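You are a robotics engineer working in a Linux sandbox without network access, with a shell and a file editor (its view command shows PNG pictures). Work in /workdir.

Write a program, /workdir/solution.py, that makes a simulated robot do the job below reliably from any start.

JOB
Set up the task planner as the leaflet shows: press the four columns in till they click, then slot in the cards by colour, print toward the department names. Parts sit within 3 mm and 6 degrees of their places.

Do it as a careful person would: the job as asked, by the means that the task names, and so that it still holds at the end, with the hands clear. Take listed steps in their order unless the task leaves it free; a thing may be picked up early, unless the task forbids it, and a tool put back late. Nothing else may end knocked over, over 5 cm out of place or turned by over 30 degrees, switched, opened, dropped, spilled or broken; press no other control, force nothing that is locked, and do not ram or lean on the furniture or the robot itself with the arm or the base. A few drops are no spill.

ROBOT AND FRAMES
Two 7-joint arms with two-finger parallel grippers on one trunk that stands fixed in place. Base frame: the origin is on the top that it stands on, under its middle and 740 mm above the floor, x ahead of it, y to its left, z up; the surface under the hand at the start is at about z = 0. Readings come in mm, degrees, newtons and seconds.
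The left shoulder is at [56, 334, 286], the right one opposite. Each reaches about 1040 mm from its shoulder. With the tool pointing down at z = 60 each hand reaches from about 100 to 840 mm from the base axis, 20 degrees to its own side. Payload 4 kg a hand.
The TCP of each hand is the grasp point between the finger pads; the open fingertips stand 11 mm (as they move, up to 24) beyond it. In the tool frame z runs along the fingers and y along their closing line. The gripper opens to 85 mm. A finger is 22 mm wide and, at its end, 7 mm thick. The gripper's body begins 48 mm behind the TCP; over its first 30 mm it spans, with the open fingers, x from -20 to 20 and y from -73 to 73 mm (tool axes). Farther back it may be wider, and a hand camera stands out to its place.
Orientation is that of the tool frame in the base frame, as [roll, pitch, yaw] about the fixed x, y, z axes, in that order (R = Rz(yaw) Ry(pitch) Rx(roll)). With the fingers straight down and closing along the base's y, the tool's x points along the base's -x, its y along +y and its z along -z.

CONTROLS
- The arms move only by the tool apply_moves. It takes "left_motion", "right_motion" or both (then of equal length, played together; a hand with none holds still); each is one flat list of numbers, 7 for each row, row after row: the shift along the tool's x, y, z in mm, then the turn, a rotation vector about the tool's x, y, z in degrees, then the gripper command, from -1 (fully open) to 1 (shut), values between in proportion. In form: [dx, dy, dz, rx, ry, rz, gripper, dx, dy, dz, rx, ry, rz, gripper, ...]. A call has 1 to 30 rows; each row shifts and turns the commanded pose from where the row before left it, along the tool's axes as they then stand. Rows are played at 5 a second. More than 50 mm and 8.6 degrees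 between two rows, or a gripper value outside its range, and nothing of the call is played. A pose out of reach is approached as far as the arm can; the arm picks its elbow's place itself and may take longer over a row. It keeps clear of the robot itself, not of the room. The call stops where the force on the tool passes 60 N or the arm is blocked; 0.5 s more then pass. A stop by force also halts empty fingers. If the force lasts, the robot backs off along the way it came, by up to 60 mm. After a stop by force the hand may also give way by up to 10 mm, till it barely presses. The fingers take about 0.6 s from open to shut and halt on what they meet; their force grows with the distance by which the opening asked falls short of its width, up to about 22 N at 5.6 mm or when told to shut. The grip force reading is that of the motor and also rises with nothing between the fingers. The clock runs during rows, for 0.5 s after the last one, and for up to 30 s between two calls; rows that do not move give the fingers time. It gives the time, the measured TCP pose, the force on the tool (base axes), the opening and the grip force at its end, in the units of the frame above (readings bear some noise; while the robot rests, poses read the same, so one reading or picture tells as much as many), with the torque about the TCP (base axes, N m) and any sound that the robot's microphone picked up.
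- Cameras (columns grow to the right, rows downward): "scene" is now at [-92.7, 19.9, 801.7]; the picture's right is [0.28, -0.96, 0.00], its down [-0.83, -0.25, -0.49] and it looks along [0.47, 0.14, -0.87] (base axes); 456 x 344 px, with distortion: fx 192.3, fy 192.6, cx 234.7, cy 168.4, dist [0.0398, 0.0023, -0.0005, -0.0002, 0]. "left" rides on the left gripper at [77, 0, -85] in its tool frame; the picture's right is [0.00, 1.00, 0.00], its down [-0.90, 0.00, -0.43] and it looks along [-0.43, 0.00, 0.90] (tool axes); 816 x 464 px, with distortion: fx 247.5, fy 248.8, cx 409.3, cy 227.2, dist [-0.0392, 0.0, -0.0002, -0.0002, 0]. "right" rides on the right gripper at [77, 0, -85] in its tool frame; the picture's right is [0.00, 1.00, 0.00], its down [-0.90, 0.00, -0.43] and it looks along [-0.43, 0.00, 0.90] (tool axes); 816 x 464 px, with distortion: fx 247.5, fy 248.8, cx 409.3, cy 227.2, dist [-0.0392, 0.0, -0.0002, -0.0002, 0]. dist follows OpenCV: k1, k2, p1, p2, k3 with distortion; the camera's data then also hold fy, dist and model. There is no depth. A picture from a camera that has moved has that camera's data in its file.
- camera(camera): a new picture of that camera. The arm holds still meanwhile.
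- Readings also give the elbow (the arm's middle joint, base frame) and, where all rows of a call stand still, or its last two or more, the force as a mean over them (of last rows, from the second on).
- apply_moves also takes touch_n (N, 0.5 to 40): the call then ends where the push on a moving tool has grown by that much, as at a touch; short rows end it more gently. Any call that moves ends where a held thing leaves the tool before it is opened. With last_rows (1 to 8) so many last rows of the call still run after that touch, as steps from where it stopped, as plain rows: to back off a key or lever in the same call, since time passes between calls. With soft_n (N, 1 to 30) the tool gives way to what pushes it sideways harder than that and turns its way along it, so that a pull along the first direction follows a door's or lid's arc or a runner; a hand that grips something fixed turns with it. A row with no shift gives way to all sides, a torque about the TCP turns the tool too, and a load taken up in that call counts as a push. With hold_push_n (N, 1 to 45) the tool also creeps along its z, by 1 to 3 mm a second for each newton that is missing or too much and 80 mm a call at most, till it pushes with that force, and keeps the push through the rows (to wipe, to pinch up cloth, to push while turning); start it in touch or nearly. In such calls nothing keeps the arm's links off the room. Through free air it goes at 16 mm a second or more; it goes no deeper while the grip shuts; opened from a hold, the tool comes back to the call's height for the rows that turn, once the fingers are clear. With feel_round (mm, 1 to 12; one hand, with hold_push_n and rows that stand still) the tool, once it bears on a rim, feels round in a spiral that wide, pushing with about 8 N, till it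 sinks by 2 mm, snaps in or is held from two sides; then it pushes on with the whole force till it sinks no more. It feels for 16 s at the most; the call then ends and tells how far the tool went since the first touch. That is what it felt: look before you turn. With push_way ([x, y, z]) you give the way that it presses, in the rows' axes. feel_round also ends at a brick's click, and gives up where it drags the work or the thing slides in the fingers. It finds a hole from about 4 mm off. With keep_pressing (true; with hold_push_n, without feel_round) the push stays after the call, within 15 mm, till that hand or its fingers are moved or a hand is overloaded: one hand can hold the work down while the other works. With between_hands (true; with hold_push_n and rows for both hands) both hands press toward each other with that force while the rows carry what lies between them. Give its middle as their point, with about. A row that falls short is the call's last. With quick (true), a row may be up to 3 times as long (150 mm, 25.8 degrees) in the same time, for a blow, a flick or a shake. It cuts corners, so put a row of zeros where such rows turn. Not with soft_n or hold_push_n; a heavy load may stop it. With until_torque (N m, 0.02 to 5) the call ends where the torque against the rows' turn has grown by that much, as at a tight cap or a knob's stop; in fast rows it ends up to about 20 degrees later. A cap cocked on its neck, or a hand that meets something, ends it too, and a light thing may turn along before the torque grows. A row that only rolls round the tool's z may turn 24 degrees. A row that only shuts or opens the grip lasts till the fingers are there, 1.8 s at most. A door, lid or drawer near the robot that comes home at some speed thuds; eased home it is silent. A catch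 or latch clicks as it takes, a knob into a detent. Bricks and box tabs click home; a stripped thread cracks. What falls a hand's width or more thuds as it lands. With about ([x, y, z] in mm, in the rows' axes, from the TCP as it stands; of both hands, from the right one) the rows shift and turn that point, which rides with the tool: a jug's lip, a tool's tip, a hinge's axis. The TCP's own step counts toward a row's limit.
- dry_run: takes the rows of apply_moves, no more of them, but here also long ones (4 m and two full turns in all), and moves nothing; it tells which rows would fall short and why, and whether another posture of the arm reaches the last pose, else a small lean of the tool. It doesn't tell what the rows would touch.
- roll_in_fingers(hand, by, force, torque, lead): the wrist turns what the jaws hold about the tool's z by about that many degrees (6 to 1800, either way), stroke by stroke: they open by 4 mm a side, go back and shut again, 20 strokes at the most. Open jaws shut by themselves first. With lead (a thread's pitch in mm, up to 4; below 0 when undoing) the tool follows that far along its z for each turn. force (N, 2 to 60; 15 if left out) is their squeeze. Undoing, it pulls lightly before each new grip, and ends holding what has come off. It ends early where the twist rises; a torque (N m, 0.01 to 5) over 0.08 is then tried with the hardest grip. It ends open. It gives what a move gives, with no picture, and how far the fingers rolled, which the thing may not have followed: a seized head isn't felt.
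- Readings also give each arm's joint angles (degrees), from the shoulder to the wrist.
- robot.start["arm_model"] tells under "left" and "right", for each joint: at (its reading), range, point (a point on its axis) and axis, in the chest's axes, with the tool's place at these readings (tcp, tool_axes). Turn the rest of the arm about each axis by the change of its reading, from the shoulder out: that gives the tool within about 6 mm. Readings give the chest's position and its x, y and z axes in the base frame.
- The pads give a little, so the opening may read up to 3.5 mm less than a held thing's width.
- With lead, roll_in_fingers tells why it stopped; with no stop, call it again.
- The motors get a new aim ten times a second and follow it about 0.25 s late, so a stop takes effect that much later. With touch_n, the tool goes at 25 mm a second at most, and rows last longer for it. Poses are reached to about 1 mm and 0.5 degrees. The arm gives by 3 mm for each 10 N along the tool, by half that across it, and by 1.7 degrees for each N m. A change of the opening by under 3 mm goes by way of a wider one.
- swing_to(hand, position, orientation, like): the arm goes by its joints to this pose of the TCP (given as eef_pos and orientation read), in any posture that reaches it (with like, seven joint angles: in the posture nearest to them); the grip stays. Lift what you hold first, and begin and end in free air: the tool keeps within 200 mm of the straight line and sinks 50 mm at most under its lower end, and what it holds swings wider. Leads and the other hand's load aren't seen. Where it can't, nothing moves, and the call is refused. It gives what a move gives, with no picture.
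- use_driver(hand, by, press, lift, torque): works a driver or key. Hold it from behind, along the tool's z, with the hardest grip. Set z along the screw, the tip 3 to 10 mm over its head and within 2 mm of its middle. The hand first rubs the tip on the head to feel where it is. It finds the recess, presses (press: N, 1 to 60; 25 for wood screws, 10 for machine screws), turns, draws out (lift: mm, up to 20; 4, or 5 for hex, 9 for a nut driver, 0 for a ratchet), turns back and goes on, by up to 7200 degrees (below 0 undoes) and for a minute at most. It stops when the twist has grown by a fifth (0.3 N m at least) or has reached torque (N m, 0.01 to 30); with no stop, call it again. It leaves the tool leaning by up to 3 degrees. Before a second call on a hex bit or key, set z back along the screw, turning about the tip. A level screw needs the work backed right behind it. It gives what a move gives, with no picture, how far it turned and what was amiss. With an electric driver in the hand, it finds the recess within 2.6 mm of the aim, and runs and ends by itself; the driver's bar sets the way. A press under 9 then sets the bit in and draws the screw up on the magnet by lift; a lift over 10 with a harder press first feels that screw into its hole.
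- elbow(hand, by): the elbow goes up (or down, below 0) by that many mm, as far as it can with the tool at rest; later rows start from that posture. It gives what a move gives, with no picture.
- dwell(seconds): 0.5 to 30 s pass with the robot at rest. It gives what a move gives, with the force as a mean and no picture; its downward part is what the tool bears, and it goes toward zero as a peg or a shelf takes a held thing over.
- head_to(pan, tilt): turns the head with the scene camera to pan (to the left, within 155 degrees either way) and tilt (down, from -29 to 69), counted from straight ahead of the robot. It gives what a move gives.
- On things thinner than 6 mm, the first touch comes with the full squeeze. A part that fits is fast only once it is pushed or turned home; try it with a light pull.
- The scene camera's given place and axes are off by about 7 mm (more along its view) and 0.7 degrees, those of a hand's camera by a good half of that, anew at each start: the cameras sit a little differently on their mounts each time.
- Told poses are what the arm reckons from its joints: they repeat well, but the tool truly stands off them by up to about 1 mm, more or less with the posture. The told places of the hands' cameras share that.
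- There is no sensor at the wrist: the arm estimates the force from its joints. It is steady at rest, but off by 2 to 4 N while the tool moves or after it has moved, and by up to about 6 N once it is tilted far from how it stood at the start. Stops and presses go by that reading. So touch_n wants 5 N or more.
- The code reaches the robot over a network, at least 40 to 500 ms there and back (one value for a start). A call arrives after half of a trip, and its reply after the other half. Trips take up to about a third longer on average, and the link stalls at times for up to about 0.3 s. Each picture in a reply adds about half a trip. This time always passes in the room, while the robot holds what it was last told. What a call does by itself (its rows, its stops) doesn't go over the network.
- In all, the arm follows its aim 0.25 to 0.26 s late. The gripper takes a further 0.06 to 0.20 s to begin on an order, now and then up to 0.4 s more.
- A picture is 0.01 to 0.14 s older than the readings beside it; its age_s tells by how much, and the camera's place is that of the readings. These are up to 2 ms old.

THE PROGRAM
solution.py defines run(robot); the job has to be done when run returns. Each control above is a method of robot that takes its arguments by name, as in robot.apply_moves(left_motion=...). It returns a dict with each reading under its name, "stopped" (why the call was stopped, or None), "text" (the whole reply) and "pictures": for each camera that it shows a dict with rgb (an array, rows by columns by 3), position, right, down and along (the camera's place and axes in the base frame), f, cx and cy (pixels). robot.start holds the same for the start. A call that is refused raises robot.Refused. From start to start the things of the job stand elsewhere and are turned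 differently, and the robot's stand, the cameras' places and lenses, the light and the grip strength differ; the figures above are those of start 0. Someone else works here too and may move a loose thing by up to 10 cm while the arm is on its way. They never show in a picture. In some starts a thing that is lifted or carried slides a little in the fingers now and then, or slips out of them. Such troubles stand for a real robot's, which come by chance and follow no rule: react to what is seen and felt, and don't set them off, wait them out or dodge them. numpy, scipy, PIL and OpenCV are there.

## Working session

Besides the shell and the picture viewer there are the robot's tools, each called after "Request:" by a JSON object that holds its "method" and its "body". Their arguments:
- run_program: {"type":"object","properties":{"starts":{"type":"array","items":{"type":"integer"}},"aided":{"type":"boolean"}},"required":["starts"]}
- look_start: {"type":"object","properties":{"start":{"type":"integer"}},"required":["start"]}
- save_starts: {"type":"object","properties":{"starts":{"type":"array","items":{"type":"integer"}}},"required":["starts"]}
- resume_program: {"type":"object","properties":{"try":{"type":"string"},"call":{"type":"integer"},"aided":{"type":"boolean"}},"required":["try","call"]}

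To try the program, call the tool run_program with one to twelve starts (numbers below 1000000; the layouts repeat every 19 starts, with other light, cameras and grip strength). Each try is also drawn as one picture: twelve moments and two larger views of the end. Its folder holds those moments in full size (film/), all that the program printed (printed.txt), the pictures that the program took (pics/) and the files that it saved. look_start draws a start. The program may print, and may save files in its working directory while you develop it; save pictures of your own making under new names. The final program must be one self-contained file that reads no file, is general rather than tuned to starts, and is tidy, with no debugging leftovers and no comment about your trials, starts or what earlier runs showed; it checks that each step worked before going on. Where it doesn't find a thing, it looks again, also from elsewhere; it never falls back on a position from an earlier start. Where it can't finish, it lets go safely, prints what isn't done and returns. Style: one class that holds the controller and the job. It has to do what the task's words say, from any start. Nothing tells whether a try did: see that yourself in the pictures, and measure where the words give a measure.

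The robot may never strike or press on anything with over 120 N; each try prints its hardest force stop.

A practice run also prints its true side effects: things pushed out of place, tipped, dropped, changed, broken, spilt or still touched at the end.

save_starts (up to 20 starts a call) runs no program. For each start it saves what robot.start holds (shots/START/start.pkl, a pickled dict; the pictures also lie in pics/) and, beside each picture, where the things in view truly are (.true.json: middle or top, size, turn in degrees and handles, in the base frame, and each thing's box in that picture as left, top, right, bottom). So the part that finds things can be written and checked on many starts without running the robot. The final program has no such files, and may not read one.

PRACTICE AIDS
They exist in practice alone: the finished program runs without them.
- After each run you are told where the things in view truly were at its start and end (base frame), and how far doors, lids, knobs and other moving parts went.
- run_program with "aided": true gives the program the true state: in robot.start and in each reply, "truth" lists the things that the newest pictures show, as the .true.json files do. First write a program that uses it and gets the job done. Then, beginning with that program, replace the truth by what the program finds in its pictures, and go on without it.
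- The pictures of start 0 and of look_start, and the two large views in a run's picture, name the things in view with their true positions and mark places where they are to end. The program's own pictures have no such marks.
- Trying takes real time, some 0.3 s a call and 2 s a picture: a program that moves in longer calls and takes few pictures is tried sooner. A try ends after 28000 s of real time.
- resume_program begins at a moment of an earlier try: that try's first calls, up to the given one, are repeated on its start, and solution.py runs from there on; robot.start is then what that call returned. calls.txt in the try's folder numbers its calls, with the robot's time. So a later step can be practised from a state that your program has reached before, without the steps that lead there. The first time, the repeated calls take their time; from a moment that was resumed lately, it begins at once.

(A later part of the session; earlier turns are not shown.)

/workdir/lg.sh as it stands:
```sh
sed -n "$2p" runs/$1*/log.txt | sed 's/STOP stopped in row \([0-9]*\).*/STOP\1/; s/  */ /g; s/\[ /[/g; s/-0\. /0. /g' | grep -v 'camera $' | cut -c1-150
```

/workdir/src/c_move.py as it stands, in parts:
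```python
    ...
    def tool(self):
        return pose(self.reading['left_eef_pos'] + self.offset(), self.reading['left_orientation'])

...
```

Request:
{"method": "run_program", "body": {"starts": [0,1,2,3,4,5], "aided": true}}

```text
start 0: the program ran to its end; ended at 1371 s after 595 calls; force stops 0; side effects: none; picture: runs/014_start0/film.png
truly, at the start (base frame, mm): planner base middle [286.0, 140.0, 8.0], turned 170.0 degrees; red planner card middle [296.0, -151.0, 36.0], turned -96.0 degrees; yellow planner card middle [224.0, -215.0, 36.0], turned -96.0 degrees; blue planner card middle [369.0, -88.0, 36.0], turned -96.0 degrees; green planner card middle [257.0, -218.0, 36.0], turned -96.0 degrees; red planner card middle [238.0, -75.0, 36.0], turned -96.0 degrees; red planner card middle [329.0, -155.0, 36.0], turned -96.0 degrees; green planner card middle [355.0, -228.0, 36.0], turned -96.0 degrees; yellow planner card middle [270.0, -79.0, 36.0], turned -96.0 degrees; yellow planner card middle [289.0, -221.0, 36.0], turned -96.0 degrees; blue planner card middle [231.0, -145.0, 36.0], turned -96.0 degrees; green planner card middle [362.0, -158.0, 36.0], turned -96.0 degrees; green planner card middle [303.0, -82.0, 36.0], turned -96.0 degrees; blue planner card middle [322.0, -224.0, 36.0], turned -96.0 degrees; yellow planner card middle [264.0, -148.0, 36.0], turned -96.0 degrees; red planner card middle [336.0, -85.0, 36.0], turned -96.0 degrees
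truly, at the end (base frame, mm): planner base middle [286.0, 140.0, 8.0], turned 170.0 degrees; yellow planner card middle [176.0, 132.0, 72.0], turned 170.0 degrees; blue planner card middle [321.0, 135.0, 58.0], turned 170.0 degrees; green planner card middle [169.0, 103.0, 86.0], turned 170.0 degrees; red planner card middle [317.0, 106.0, 72.0], turned 170.0 degrees; green planner card middle [246.0, 119.0, 72.0], turned 170.0 degrees; yellow planner card middle [256.0, 176.0, 44.0], turned 170.0 degrees; blue planner card middle [398.0, 150.0, 44.0], turned 169.0 degrees; green planner card middle [251.0, 147.0, 58.0], turned 170.0 degrees; green planner card middle [180.0, 160.0, 58.0], turned 170.0 degrees; blue planner card middle [241.0, 90.0, 86.0], turned 169.0 degrees; yellow planner card middle [311.0, 77.0, 86.0], turned 170.0 degrees; red planner card middle [185.0, 189.0, 44.0], turned 169.0 degrees; slotted column middle [390.0, 107.0, 50.0], turned 170.0 degrees; slotted column middle [248.0, 133.0, 50.0], turned 170.0 degrees; slotted column middle [178.0, 146.0, 50.0], turned 170.0 degrees
4 of 4 columns and 15 of 15 cards
real 925 sim 1371.2 calls 595 {'snap': 7, 'pop': 3, 'left the tool': 1, 'pick False': 1, 'short': 22, 'locate_': 2, 'press_at': 11}

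start 1: the program ran to its end; ended at 1134 s after 489 calls; force stops 0; side effects: none; picture: runs/014_start1/film.png
truly, at the start (base frame, mm): planner base middle [336.0, 153.0, 8.0], turned -180.0 degrees; red planner card middle [301.0, -166.0, 36.0], turned -98.0 degrees; yellow planner card middle [226.0, -226.0, 36.0], turned -98.0 degrees; blue planner card middle [376.0, -106.0, 36.0], turned -98.0 degrees; green planner card middle [258.0, -230.0, 36.0], turned -98.0 degrees; red planner card middle [246.0, -87.0, 36.0], turned -98.0 degrees; red planner card middle [334.0, -171.0, 36.0], turned -98.0 degrees; green planner card middle [356.0, -245.0, 36.0], turned -98.0 degrees; yellow planner card middle [279.0, -92.0, 36.0], turned -98.0 degrees; yellow planner card middle [291.0, -235.0, 36.0], turned -98.0 degrees; blue planner card middle [236.0, -156.0, 36.0], turned -98.0 degrees; green planner card middle [366.0, -175.0, 36.0], turned -98.0 degrees; green planner card middle [311.0, -97.0, 36.0], turned -98.0 degrees; blue planner card middle [324.0, -240.0, 36.0], turned -98.0 degrees; yellow planner card middle [268.0, -161.0, 36.0], turned -98.0 degrees; red planner card middle [344.0, -101.0, 36.0], turned -98.0 degrees
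truly, at the end (base frame, mm): planner base middle [336.0, 153.0, 8.0], turned -180.0 degrees; red planner card middle [372.0, 125.0, 72.0], turned 180.0 degrees; yellow planner card middle [444.0, 155.0, 58.0], turned -179.0 degrees; green planner card middle [228.0, 95.0, 86.0], turned 180.0 degrees; green planner card middle [228.0, 153.0, 58.0], turned -180.0 degrees; yellow planner card middle [299.0, 183.0, 44.0], turned -179.0 degrees; yellow planner card middle [372.0, 97.0, 86.0], turned -180.0 degrees; blue planner card middle [372.0, 155.0, 58.0], turned -180.0 degrees; green planner card middle [300.0, 125.0, 72.0], turned -179.0 degrees; green planner card middle [300.0, 154.0, 58.0], turned -179.0 degrees; blue planner card middle [301.0, 96.0, 86.0], turned -179.0 degrees; yellow planner card middle [228.0, 125.0, 72.0], turned -180.0 degrees; red planner card middle [228.0, 182.0, 44.0], turned -180.0 degrees; slotted column middle [444.0, 140.0, 50.0], turned -179.0 degrees; slotted column middle [300.0, 139.0, 50.0], turned -179.0 degrees; slotted column middle [228.0, 139.0, 50.0], turned -180.0 degrees
4 of 4 columns and 15 of 15 cards
real 752 sim 1133.9 calls 489 {'snap': 5, 'pop': 1, 'short': 19, 'locate_': 1, 'press_at': 1}

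start 2: the program ran to its end; ended at 1283 s after 590 calls; force stops 0; side effects: none; picture: runs/014_start2/film.png
truly, at the start (base frame, mm): planner base middle [309.0, 110.0, 8.0], turned -161.0 degrees; red planner card middle [300.0, -195.0, 36.0], turned -91.0 degrees; yellow planner card middle [232.0, -264.0, 36.0], turned -91.0 degrees; blue planner card middle [367.0, -126.0, 36.0], turned -91.0 degrees; green planner card middle [265.0, -264.0, 36.0], turned -91.0 degrees; red planner card middle [235.0, -124.0, 36.0], turned -91.0 degrees; red planner card middle [333.0, -196.0, 36.0], turned -91.0 degrees; green planner card middle [364.0, -266.0, 36.0], turned -91.0 degrees; yellow planner card middle [268.0, -124.0, 36.0], turned -91.0 degrees; yellow planner card middle [298.0, -265.0, 36.0], turned -91.0 degrees; blue planner card middle [234.0, -194.0, 36.0], turned -91.0 degrees; green planner card middle [366.0, -196.0, 36.0], turned -91.0 degrees; green planner card middle [301.0, -125.0, 36.0], turned -91.0 degrees; blue planner card middle [331.0, -266.0, 36.0], turned -91.0 degrees; yellow planner card middle [267.0, -194.0, 36.0], turned -91.0 degrees; red planner card middle [334.0, -126.0, 36.0], turned -91.0 degrees
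truly, at the end (base frame, mm): planner base middle [309.0, 110.0, 8.0], turned -161.0 degrees; blue planner card middle [402.0, 173.0, 44.0], turned -161.0 degrees; green planner card middle [284.0, 72.0, 72.0], turned -161.0 degrees; red planner card middle [198.0, 104.0, 44.0], turned -161.0 degrees; green planner card middle [207.0, 77.0, 58.0], turned -162.0 degrees; yellow planner card middle [216.0, 49.0, 72.0], turned -161.0 degrees; yellow planner card middle [362.0, 67.0, 86.0], turned -161.0 degrees; blue planner card middle [294.0, 45.0, 86.0], turned -161.0 degrees; green planner card middle [225.0, 22.0, 86.0], turned -161.0 degrees; green planner card middle [275.0, 99.0, 58.0], turned -161.0 degrees; red planner card middle [430.0, 90.0, 86.0], turned -161.0 degrees; slotted column middle [348.0, 109.0, 50.0], turned -161.0 degrees; slotted column middle [280.0, 86.0, 50.0], turned -161.0 degrees; slotted column middle [416.0, 132.0, 50.0], turned -161.0 degrees; slotted column middle [211.0, 63.0, 50.0], turned -161.0 degrees; yellow plug middle [244.0, -536.0, 6.0], turned 0.0 degrees
4 of 4 columns and 15 of 15 cards
real 876 sim 1282.4 calls 590 {'snap': 5, 'pop': 1, 'pick False': 2, 'insert False': 1, 'short': 30, 'locate_': 1, 'press_at': 3}

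start 3: the program ran to its end; ended at 1154 s after 513 calls; force stops 0; side effects: none; picture: runs/014_start3/film.png
truly, at the start (base frame, mm): planner base middle [310.0, 167.0, 8.0], turned -90.0 degrees; red planner card middle [256.0, -132.0, 36.0], turned -94.0 degrees; yellow planner card middle [185.0, -196.0, 36.0], turned -94.0 degrees; blue planner card middle [327.0, -67.0, 36.0], turned -94.0 degrees; green planner card middle [218.0, -199.0, 36.0], turned -94.0 degrees; red planner card middle [195.0, -57.0, 36.0], turned -94.0 degrees; red planner card middle [289.0, -134.0, 36.0], turned -94.0 degrees; green planner card middle [316.0, -206.0, 36.0], turned -94.0 degrees; yellow planner card middle [228.0, -59.0, 36.0], turned -94.0 degrees; yellow planner card middle [251.0, -201.0, 36.0], turned -94.0 degrees; blue planner card middle [190.0, -127.0, 36.0], turned -94.0 degrees; green planner card middle [322.0, -136.0, 36.0], turned -94.0 degrees; green planner card middle [261.0, -62.0, 36.0], turned -94.0 degrees; blue planner card middle [284.0, -204.0, 36.0], turned -94.0 degrees; yellow planner card middle [223.0, -129.0, 36.0], turned -94.0 degrees; red planner card middle [294.0, -64.0, 36.0], turned -94.0 degrees
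truly, at the end (base frame, mm): planner base middle [310.0, 166.0, 8.0], turned -90.0 degrees; red planner card middle [338.0, 203.0, 72.0], turned -90.0 degrees; yellow planner card middle [308.0, 275.0, 58.0], turned -90.0 degrees; blue planner card middle [367.0, 131.0, 86.0], turned -90.0 degrees; green planner card middle [309.0, 130.0, 58.0], turned -90.0 degrees; red planner card middle [281.0, 58.0, 44.0], turned -90.0 degrees; red planner card middle [366.0, 274.0, 86.0], turned -91.0 degrees; green planner card middle [368.0, 58.0, 86.0], turned -90.0 degrees; yellow planner card middle [339.0, 59.0, 72.0], turned -90.0 degrees; yellow planner card middle [280.0, 130.0, 44.0], turned -90.0 degrees; blue planner card middle [279.0, 275.0, 44.0], turned -89.0 degrees; green planner card middle [338.0, 131.0, 72.0], turned -90.0 degrees; green planner card middle [309.0, 58.0, 58.0], turned -90.0 degrees; blue planner card middle [308.0, 203.0, 58.0], turned -90.0 degrees; yellow planner card middle [366.0, 203.0, 86.0], turned -90.0 degrees; red planner card middle [337.0, 274.0, 72.0], turned -90.0 degrees
solution.py:528: RuntimeWarning: divide by zero encountered in log
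  lines = np.log(sample(view.images['grey'], self.pixels(view, card.pose, points))).T
solution.py:528: RuntimeWarning: invalid value encountered in log
  lines = np.log(sample(view.images['grey'], self.pixels(view, card.pose, points))).T
4 of 4 columns and 15 of 15 cards
real 772 sim 1154.0 calls 513 {'snap': 7, 'pop': 3, 'short': 22, 'locate_': 1, 'press_at': 3}

start 4: the program ran to its end; ended at 2408 s after 1102 calls; force stops 0; side effects: none; picture: runs/014_start4/film.png
truly, at the start (base frame, mm): planner base middle [210.0, 529.0, 8.0], turned -151.0 degrees; red planner card middle [306.0, 213.0, 36.0], turned -96.0 degrees; yellow planner card middle [232.0, 150.0, 36.0], turned -96.0 degrees; blue planner card middle [379.0, 275.0, 36.0], turned -96.0 degrees; green planner card middle [265.0, 147.0, 36.0], turned -96.0 degrees; red planner card middle [248.0, 289.0, 36.0], turned -96.0 degrees; red planner card middle [339.0, 209.0, 36.0], turned -96.0 degrees; green planner card middle [364.0, 136.0, 36.0], turned -96.0 degrees; yellow planner card middle [281.0, 286.0, 36.0], turned -96.0 degrees; yellow planner card middle [298.0, 143.0, 36.0], turned -96.0 degrees; blue planner card middle [240.0, 220.0, 36.0], turned -96.0 degrees; green planner card middle [371.0, 205.0, 36.0], turned -96.0 degrees; green planner card middle [313.0, 282.0, 36.0], turned -96.0 degrees; blue planner card middle [331.0, 139.0, 36.0], turned -96.0 degrees; yellow planner card middle [273.0, 216.0, 36.0], turned -96.0 degrees; red planner card middle [346.0, 279.0, 36.0], turned -96.0 degrees
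truly, at the end (base frame, mm): planner base middle [210.0, 529.0, 8.0], turned -151.0 degrees; red planner card middle [254.0, 522.0, 72.0], turned -152.0 degrees; yellow planner card middle [303.0, 581.0, 58.0], turned -152.0 degrees; blue planner card middle [240.0, 547.0, 58.0], turned -151.0 degrees; green planner card middle [178.0, 513.0, 58.0], turned -151.0 degrees; red planner card middle [246.0, 289.0, 36.0], turned -95.0 degrees; red planner card middle [331.0, 531.0, 86.0], turned -151.0 degrees; green planner card middle [142.0, 427.0, 86.0], turned -151.0 degrees; yellow planner card middle [133.0, 457.0, 90.0], turned -155.0 degrees; yellow planner card middle [163.0, 538.0, 44.0], turned -151.0 degrees; blue planner card middle [290.0, 606.0, 44.0], turned -151.0 degrees; green planner card middle [191.0, 487.0, 72.0], turned -151.0 degrees; green planner card middle [115.0, 478.0, 58.0], turned -151.0 degrees; blue planner card middle [205.0, 462.0, 86.0], turned -151.0 degrees; yellow planner card middle [268.0, 496.0, 86.0], turned -152.0 degrees; red planner card middle [318.0, 557.0, 72.0], turned -151.0 degrees
4 of 4 columns and 13 of 15 cards
real 1678 sim 2408.3 calls 1102 {'snap': 4, 'left the tool': 1, 'sight False': 1, 'pick False': 1, 'insert False': 9, 'short': 24, 'locate_': 17, 'REFUSED': 100}

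start 5: the program ran to its end; ended at 367 s after 141 calls; force stops 0; side effects: none; picture: runs/014_start5/film.png
truly, at the start (base frame, mm): planner base middle [348.0, 168.0, 8.0], turned -96.0 degrees; red planner card middle [251.0, -118.0, 36.0], turned -84.0 degrees; yellow planner card middle [193.0, -194.0, 36.0], turned -84.0 degrees; blue planner card middle [310.0, -42.0, 36.0], turned -84.0 degrees; green planner card middle [225.0, -191.0, 36.0], turned -84.0 degrees; red planner card middle [179.0, -55.0, 36.0], turned -84.0 degrees; red planner card middle [284.0, -115.0, 36.0], turned -84.0 degrees; green planner card middle [324.0, -181.0, 36.0], turned -84.0 degrees; yellow planner card middle [212.0, -52.0, 36.0], turned -84.0 degrees; yellow planner card middle [258.0, -188.0, 36.0], turned -84.0 degrees; blue planner card middle [186.0, -125.0, 36.0], turned -84.0 degrees; green planner card middle [317.0, -112.0, 36.0], turned -84.0 degrees; green planner card middle [244.0, -48.0, 36.0], turned -84.0 degrees; blue planner card middle [291.0, -184.0, 36.0], turned -84.0 degrees; yellow planner card middle [219.0, -121.0, 36.0], turned -84.0 degrees; red planner card middle [277.0, -45.0, 36.0], turned -84.0 degrees
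truly, at the end (base frame, mm): planner base middle [348.0, 168.0, 8.0], turned -96.0 degrees; red planner card middle [251.0, -118.0, 36.0], turned -84.0 degrees; yellow planner card middle [193.0, -194.0, 36.0], turned -84.0 degrees; blue planner card middle [310.0, -42.0, 36.0], turned -84.0 degrees; green planner card middle [225.0, -191.0, 36.0], turned -84.0 degrees; red planner card middle [179.0, -55.0, 36.0], turned -84.0 degrees; red planner card middle [284.0, -115.0, 36.0], turned -84.0 degrees; green planner card middle [324.0, -181.0, 36.0], turned -84.0 degrees; yellow planner card middle [212.0, -52.0, 36.0], turned -84.0 degrees; yellow planner card middle [258.0, -188.0, 36.0], turned -84.0 degrees; blue planner card middle [186.0, -125.0, 36.0], turned -84.0 degrees; green planner card middle [317.0, -112.0, 36.0], turned -84.0 degrees; green planner card middle [244.0, -48.0, 36.0], turned -84.0 degrees; blue planner card middle [291.0, -184.0, 36.0], turned -84.0 degrees; yellow planner card middle [219.0, -121.0, 36.0], turned -84.0 degrees; red planner card middle [277.0, -45.0, 36.0], turned -84.0 degrees
Stopped: loose columns not found
0 of 4 columns and 0 of 15 cards
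real 255 sim 366.5 calls 141 {'thud': 1, 'sight False': 1, 'insert False': 2, 'locate_': 2, 'REFUSED': 6}
```

```bash
cd /workdir; ls runs | tail -8; for i in 0 1 2 3; do echo == $i; grep -E "HEARD|^short|^pressed|^column|^card|False|^> (locate|put|press)|left the tool" runs/014_start$i/log.txt | sed -E 's/^#([0-9]+) .*HEARD ([a-z, ]*).*/#\1:\2/; s/^#([0-9]+) .*left the tool.*/#\1:LOST/; s/^(column [0-9]).*\[.*\[[^]]* ([-0-9.]+) +([-0-9.]+) *\]/\n\1 t\2/; s/^card \(([0-9]), ([0-9])\).* ([-0-9.]+) +([-0-9.]+) *\]/\nc\1\2 t\3/; s/^short (\S+).*/s\1/; s/^pressed (\S+) (\S).*/p\1\2/; s/^[<>] //' | tr '\n' ' ' | sed 's/  */ /g'; echo; done
```

```text
012_start0
013_start0
014_start0
014_start1
014_start2
014_start3
014_start4
014_start5
== 0
locate_cards column 3 t20. #66:snap s-1.00 column 2 t0. #88:snap s0.40 #89:pop column 1 t10. #110:snap s5.60 column 0 t0. #132:snap s0.10 #133:pop press_at #141:snap p-2.10T press_at p-1.10T press_at #157:snap p-2.00T c03 t0. s18.50 p-0.70T c13 t0. s18.10 p-1.00T c23 t0. s34.70 #226:pop s17.90 p-1.10T press_at p-1.30T press_at p-1.30T press_at p-1.20T press_at p-0.90T press_at p-1.30T press_at p-6.40T press_at p-1.30T press_at p-0.70T c33 t0. s18.00 p-1.20T c02 t0. s17.50 p-0.60T c12 t0. s18.30 p-0.70T c22 t0. s17.10 #380:snap p-1.10T c32 t-5. s37.00 s37.40 s18.30 p-0.80T c01 t0. locate_planner find_base False s18.10 p-0.90T c11 t0. s18.10 p-0.90T c21 t0. #479:LOST pick False c21 t0. s17.90 p-1.00T c31 t15. s18.80 p-1.30T c00 t0. s18.10 p-0.70T c20 t0. s17.20 p-0.70T c30 t15. s19.30 p-0.90T 
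== 1
locate_cards column 3 t5. #68:snap s1.20 column 2 t0. #91:snap s-1.00 #92:pop column 1 t5. #113:snap s-0.70 column 0 t0. #135:snap s0.50 press_at #144:snap p-2.60T c03 t0. s18.20 p-0.50T c13 t0. s17.90 p-0.70T c23 t0. s17.10 p-1.00T c33 t0. s17.90 p-1.00T c02 t0. s17.70 p-0.80T c12 t0. s18.00 p-0.60T c22 t0. s18.10 p-0.60T c32 t0. s18.00 p-0.60T c01 t0. s17.90 p-0.70T c11 t0. s18.10 p-0.80T c21 t0. s17.30 p-0.70T c31 t0. s18.50 p-0.50T c00 t0. s16.90 p-1.20T c20 t0. s17.70 p-0.90T c30 t10. s17.70 p-1.40T 
== 2
locate_cards column 3 t35. s6.50 s6.10 s4.60 s4.40 s4.10 s4.10 insert False put_back column 3 t35. #119:snap s-0.20 column 2 t0. s6.60 s5.90 s6.10 #155:snap s1.40 column 1 t0. #177:snap s0.60 column 0 t30. #200:snap s-0.00 #201:pop press_at p-0.80T press_at p-0.80T press_at #225:snap p-0.60T c03 t0. s17.60 p-0.70T c13 t0. s17.40 p-0.50T c23 t0. s18.10 p-0.90T c33 t0. s16.90 p-1.20T c02 t0. pick False c02 t0. s18.50 p-0.40T c12 t0. s18.20 p-0.40T c22 t0. s18.20 p-0.90T c32 t0. s17.40 p-0.90T c01 t0. s17.60 p-0.50T c11 t0. s18.50 p-0.70T c21 t0. pick False c21 t0. s17.90 p-0.50T c31 t0. s18.20 p-0.50T c00 t0. s18.00 p-0.60T c20 t0. s40.30 s39.90 s17.90 p-0.80T c30 t0. s17.70 p-0.70T 
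== 3
locate_cards column 3 t20. #68:snap s-0.60 column 2 t0. #91:snap s0.20 #92:pop column 1 t0. s5.10 s5.60 s8.40 #128:snap s0.80 #129:pop column 0 t0. #151:snap s-0.30 #152:pop press_at #160:snap p-1.00T press_at #168:snap p-0.70T press_at #176:snap p-1.20T c03 t0. s18.20 p-0.30T c13 t0. s17.70 p-0.80T c23 t0. s17.50 p-1.00T c33 t0. s18.50 p-0.40T c02 t0. s18.60 p-0.60T c12 t0. s17.20 p-0.90T c22 t0. s18.20 p-0.50T c32 t0. s17.40 p-0.70T c01 t0. s18.00 p-0.40T c11 t0. s17.90 p-0.60T c21 t0. s18.40 p-0.80T c31 t0. s18.70 p-0.50T c00 t15. s18.40 p-1.20T c20 t0. s17.80 p-0.70T c30 t0. s18.00 p-1.20T 
```

```bash
cd /workdir; cat > sm.sh <<'E'
for d in "$@"; do echo == $d; grep -E "HEARD|^short|^pressed|^column|^card|False|^> (locate|put|press)|left the tool|REFUSED" runs/$d/log.txt | sed -E 's/^#([0-9]+) .*HEARD ([a-z, ]*).*/#\1:\2/; s/^#([0-9]+) .*left the tool.*/#\1:LOST/; s/^#.*REFUSED.*/R/; s/^(column [0-9]).*\[.*\[[^]]* ([-0-9.]+) +([-0-9.]+) *\]/| \1 t\2/; s/^card \(([0-9]), ([0-9])\).* ([-0-9.]+) +([-0-9.]+) *\]/| c\1\2 t\3/; s/^short (\S+).*/s\1/; s/^pressed (\S+) (\S).*/p\1\2/; s/^[<>] //' | tr '\n' ' ' | sed 's/  */ /g; s/ t-\?0\.//g; s/0 / /g; s/0T/T/g'; echo; done
E
sed -i 's#runs/$1\*/#runs/$1/#' lg.sh; sh sm.sh 014_start4 014_start5; grep -h REFUSED runs/014_start[45]/log.txt | cut -d' ' -f2- | sort | uniq -c; n=$(grep -n "^column" runs/014_start5/log.txt | head -1 | cut -d: -f1); sh lg.sh 014_start5 $((n-3)),$((n+62))
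```

```text
== 014_start4
locate_cards find_columns False [275.4 759.4 6.8 0.3 0.9 -89.2] [420.2 759.8 6.4 0.6 0.6 -89.4] [255.4 872.8 6.7 0.9 -0.7 61.4] find_columns False [275.9 758.8 6.4 0.1 0.6 -89.4] [255.8 872.8 6.6 0.6 -0.6 61.3] [421. 758.1 5.1 0.6 -1. -89.6] find_columns False [275.7 758.7 6.4 0. 0.4 -89.4] [256. 872.3 6.6 0.2 -0.2 61.5] [421. 758.1 5.1 0.6 -0.9 -89.5] | column 3 t35. #76:snap s0.7 | column 2 t25. #98:snap s5.3 | column 1 #121:snap s0.5 | column  #143:snap s-0.1 | c03 s18.6 p-0.7T | c13 s18.0 p-1.1T | c23 t10. s17.6 p-1.6T | c33 t25. s17.0 p-1.3T | c02 s18.3 p-0.7T | c12 s18.0 p-1.2T | c22 t10. #287:LOST pick False | c22 t10. s17.3 p-1.0T | c32 t35. s42.2 s42.1 s42.1 s40.9 s42.1 s42.2 insert False put_back | c32 t35. s18.4 p25.3T | c32 t25. sight False locate_cards card (3, 2) inf None None locate_cards card (3, 2) inf None None locate_cards card (3, 2) inf None None locate_cards card (3, 2) inf None None locate_cards card (3, 2) inf None None locate_cards | c01 t-5. s18.0 p-1.3T | c11 s18.3 p-1.0T | c21 t5. s18.4 p-1.2T | c31 t25. s17.9 p-1.8T | c0 t20. s19.6 p-1.8T | c2 t10. s18.0 p-1.8T | c3 t-45. R R R R R R R R R R R R R R R R R locate_planner find_base False locate_planner find_base False insert False put_back R | c3 t-45. R R R R R R R R R R R R R R R R R insert False put_back | c3 t-45. R R R R R R R locate_planner locate_planner locate_planner find_base False insert False put_back R | c3 t-45. R R R R R R R R R R R R R R R R R insert False put_back | c3 t-45. R R R R R R R R R R R R insert False put_back | c3 t-45. R R R R R R R locate_planner find_base False locate_planner locate_planner insert False put_back | c3 t-45. R R R R R R R R R R R R insert False put_back | c3 t-45. R R R R R R R R R locate_planner find_base False locate_planner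 insert False put_back 
== 014_start5
locate_cards | column 3 t-35. R R R R R insert False put_back | column 3 t-35. R #96:thud insert False | column 3 t-35. sight False locate_columns find_columns False [164.5 488.8 6.5 -4. 3.2 131.6] [370.8 408.6 5.4 -0.4 -0. -90.6] [371.3 503.1 5.3 -0.5 0.3 -90.3] find_columns False [164.3 489.2 5.4 -4.7 3.2 131.3] [371. 407.9 5.4 -0.1 -0.3 -90.3] [371.4 503.1 5.4 -0.3 0.3 -90.3] find_columns False [371.2 408.9 5.8 0. 0.3 -90.3] [164.8 489. 6.1 -4.7 2.9 131.1] [371.5 503.2 5.4 -0.2 0.3 -90.3] find_columns False [164.4 489.4 5.6 -4.9 3.2 131.3] [370.9 503. 5.9 -0.5 0.2 -90.5] find_columns False [164.4 489. 5.9 -4.6 2.4 131.5] [370.9 503. 5.9 -0.5 0.2 -90.5] find_columns False [371.7 409.2 6.7 0.1 0.4 -90.4] [164.4 489. 5.9 -4.6 2.4 131.5] [371. 503.1 5.6 -0.7 0.2 -90.5] find_columns False [371.7 409.2 6.7 0.1 0.4 -90.4] [164.5 488.5 6.9 -4.4 3.1 131.6] [371. 503.1 5.6 -0.7 0.2 -90.5] find_columns False [371.7 409.2 6.7 0.1 0.4 -90.4] [371. 503.1 5.6 -0.6 0.2 -90.5] [164.5 488.5 6.9 -4.4 3.1 131.6] find_columns False [371.7 409.2 6.7 0.1 0.4 -90.4] [371.2 503.1 6. -0. 0.1 -90.4] [164.5 488.5 6.9 -4.4 3.1 131.6] find_columns False [371.7 409.2 6.7 0.1 0.4 -90.4] [371.2 503.1 6. -0. 0.1 -90.4] [164.4 487.3 6.4 -4.1 3.1 131.3] find_columns False [371.7 409.2 6.7 0.1 0.4 -90.4] [371.2 503.1 6. -0. 0.1 -90.4] [164.4 487.3 6.4 -4.1 3.1 131.3] find_columns False [371.7 409.2 6.7 0.1 0.4 -90.4] [371.2 503.1 6. -0. 0.1 -90.4] [164.4 487.3 6.4 -4.1 3.1 131.3] find_columns False [371.7 409.2 6.7 0.1 0.4 -90.4] [371.2 503.1 6. -0. 0.1 -90.4] [164.4 487.3 6.4 -4.1 3.1 131.3] 
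    106 swing_to REFUSED it found no way there; nothing moved
 fit grey 0.91 [0. -4. 0.4 -3.2 0.2 -0.3]
< find_columns True [371.3 407. 5.3 0.1 -1.7 -91.2] [371.5 503.1 6.1 -0.1 0.4 -90.4] [164.6 488.5 6.3 -4.1 3.5 131.4] [176.3 324.6 4.4 -3.2 0.2 -176. 
STATE 51
column 3 [176.3 324.6 4.4 -3.2 0.2 -176. ] [0. 24.1 71.9 -180. -35. -90. ]
#52 apply 4 t 138.40 [422.5 111.7 230. ] F [-0.1 -0.1 -0.8] o 72.30 
#53 swing 0 t 150.30 [310.3 257.8 188.5] F [-1.1 -0.5 1.6] o 72.30 J [85 32 56 118 6 65 -126] 
#54 apply 6 t 152.50 [178.2 295.4 189.2] F [0.3 -0.8 0.4] o 72.30 
#55 apply 2 t 153.60 [178.3 295.4 164.9] F [-0.8 -1.2 0.1] o 72.30 
 fit grey 0.96 [1.4 0.7 -1.4 -0.8 0. 0. ]
#57 apply 4 t 155.90 [177.1 293.5 123.2] F [0.2 -1.3 1.1] o 72.30 
 fit grey 0.96 [0.2 0.4 -0.1 -0.1 -0.8 0. ]
< sight True
#59 apply 3 t 157.90 [177.8 293. 117.9] F [-1. -0.9 0.5] o 72.30 
#60 apply 12 8 t 161.10 [177.8 292.2 72.4] F [-0.7 -1.5 1.5] o 72.30 
#61 apply 4 t 163.10 [177.9 292.7 72.4] F [0.3 -1.6 0.6] o 55.90 
#62 apply 7 t 165.20 [177.4 292.8 122.1] F [-0.6 0.1 -1.3] o 55.90 
< pick True
#63 apply 4 t 166.80 [177.8 292.1 208.5] F [-0.6 -0.9 -1.5] o 55.90 
#64 apply 2 t 168.00 [177.4 292.7 243.6] F [0.1 -1.6 -1. ] o 55.90 
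#65 apply 6 t 170.00 [308.4 253. 243.7] F [-0.8 -1. 0.2] o 55.90 
#66 apply 3 t 171.40 [308. 252.6 299.3] F [0. -0.6 -1.7] o 55.90 
#67 apply 3 t 172.80 [308.3 252.7 369.4] F [-0.4 -0.5 -2.4] o 55.90 
#68 apply 2 t 173.90 [347.1 241.4 368.2] F [-0.3 0.1 -0.7] o 55.90 
#69 swing_to REFUSED it found no way there; nothing moved
#70 swing_to REFUSED it found no way there; nothing moved
#71 swing_to REFUSED it found no way there; nothing moved
#72 swing_to REFUSED it found no way there; nothing moved
#73 swing_to REFUSED it found no way there; nothing moved
< insert False
> put_back
#74 swing 0 t 179.50 [177.6 293.4 209. ] F [0.8 -0.9 -0.6] o 55.90 J [122 27 83 134 4 69 -129] 
#75 apply 5 t 181.30 [178. 293.3 122.7] F [-0.8 -1.6 -0.3] o 55.90 
#76 apply 3 t 182.70 [178.1 293.2 117.8] F [-0.5 -0.9 0.1] o 55.90 
#77 apply 28 6 t 187.80 [177.3 293.6 79.6] F [0. 0.2 2.2] o 55.90 STOP22
> release
#78 apply 4 t 189.60 [177.3 293.6 79.6] F [0.1 -0.8 1.7] o 64.50 
#79 apply 4 t 191.20 [177.4 293.3 109.2] F [-0.5 -1.6 0. ] o 64.70 
column 3 [174.8 323.5 2.8 -4.1 -0.5 -176. ] [0. 24.1 71.9 -180. -35. -90. ]
#80 apply 4 t 194.60 [177.2 293.5 109. ] F [-0.7 -1.9 -1. ] o 72.80 
#81 apply 4 t 196.10 [176.9 293.6 162.7] F [0.1 -1. 0.5] o 72.80 
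 fit grey 0.88 [1.2 0. 0.5 0.5 0.2 0. ]
#83 apply 3 t 198.10 [175.8 294.8 123. ] F [0.4 -2.2 1.1] o 72.80 
 fit grey 0.91 [-0.2 -0.5 -0.4 -0.6 -0.2 0. ]
< sight True
#85 apply 3 t 200.20 [175.8 294.3 117.8] F [-0.4 -0.9 0.4] o 72.80 
#86 apply 2 t 201.40 [177. 293.9 117.6] F [-0.9 -1.1 1.8] o 72.80 
#87 apply 12 8 t 204.60 [176.9 292.7 72.2] F [0.2 -1.1 0.7] o 72.80 
#88 apply 4 t 206.50 [176.8 292.9 72.1] F [-0.7 -1. 0.4] o 55.90 
#89 apply 7 t 208.70 [176.6 293. 122. ] F [-0.3 -1.1 -2. ] o 55.90 
< pick True
#90 apply 4 t 210.30 [176.6 292.7 209.5] F [-0.6 -0.3 -2.1] o 55.90 
#91 apply 2 t 212.60 [176.9 292.9 244.2] F [-0.7 -1.1 -1.2] o 55.90 
#92 apply 6 t 214.60 [309.4 252.6 243.3] F [-0.5 -1. 0.2] o 55.90 
#93 apply 3 t 216.10 [308.8 252.9 298.9] F [-0.1 -2.1 -1.3] o 55.90 
#94 swing_to REFUSED it found no way there; nothing moved
#95 apply 3 t 217.80 [308.5 252.7 368.2] F [-0.7 -1.7 -1.4] o 55.90 
#96 apply 2 t 219.10 [347.1 241. 368.3] F [-0.5 -0.7 0.6] o 45.50 HEARD thud 
< insert False
column 3 [173.8 323.9 2.9 -4.2 -0.5 -176. ] [0. 24.1 71.9 -180. -35. -90. ]
#97 apply 4 t 222.70 [347.2 241.5 368.1] F [-1.4 -2.4 0.6] o 72.30 
#98 swing 0 t 225.70 [176.5 293.6 162.5] F [0.6 -1.5 0.8] o 72.30 J [112 33 72 138 -2 59 -127] 
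#99 apply 2 t 226.90 [176.8 293.3 162.6] F [0.9 -2.1 0.6] o 72.30 
```

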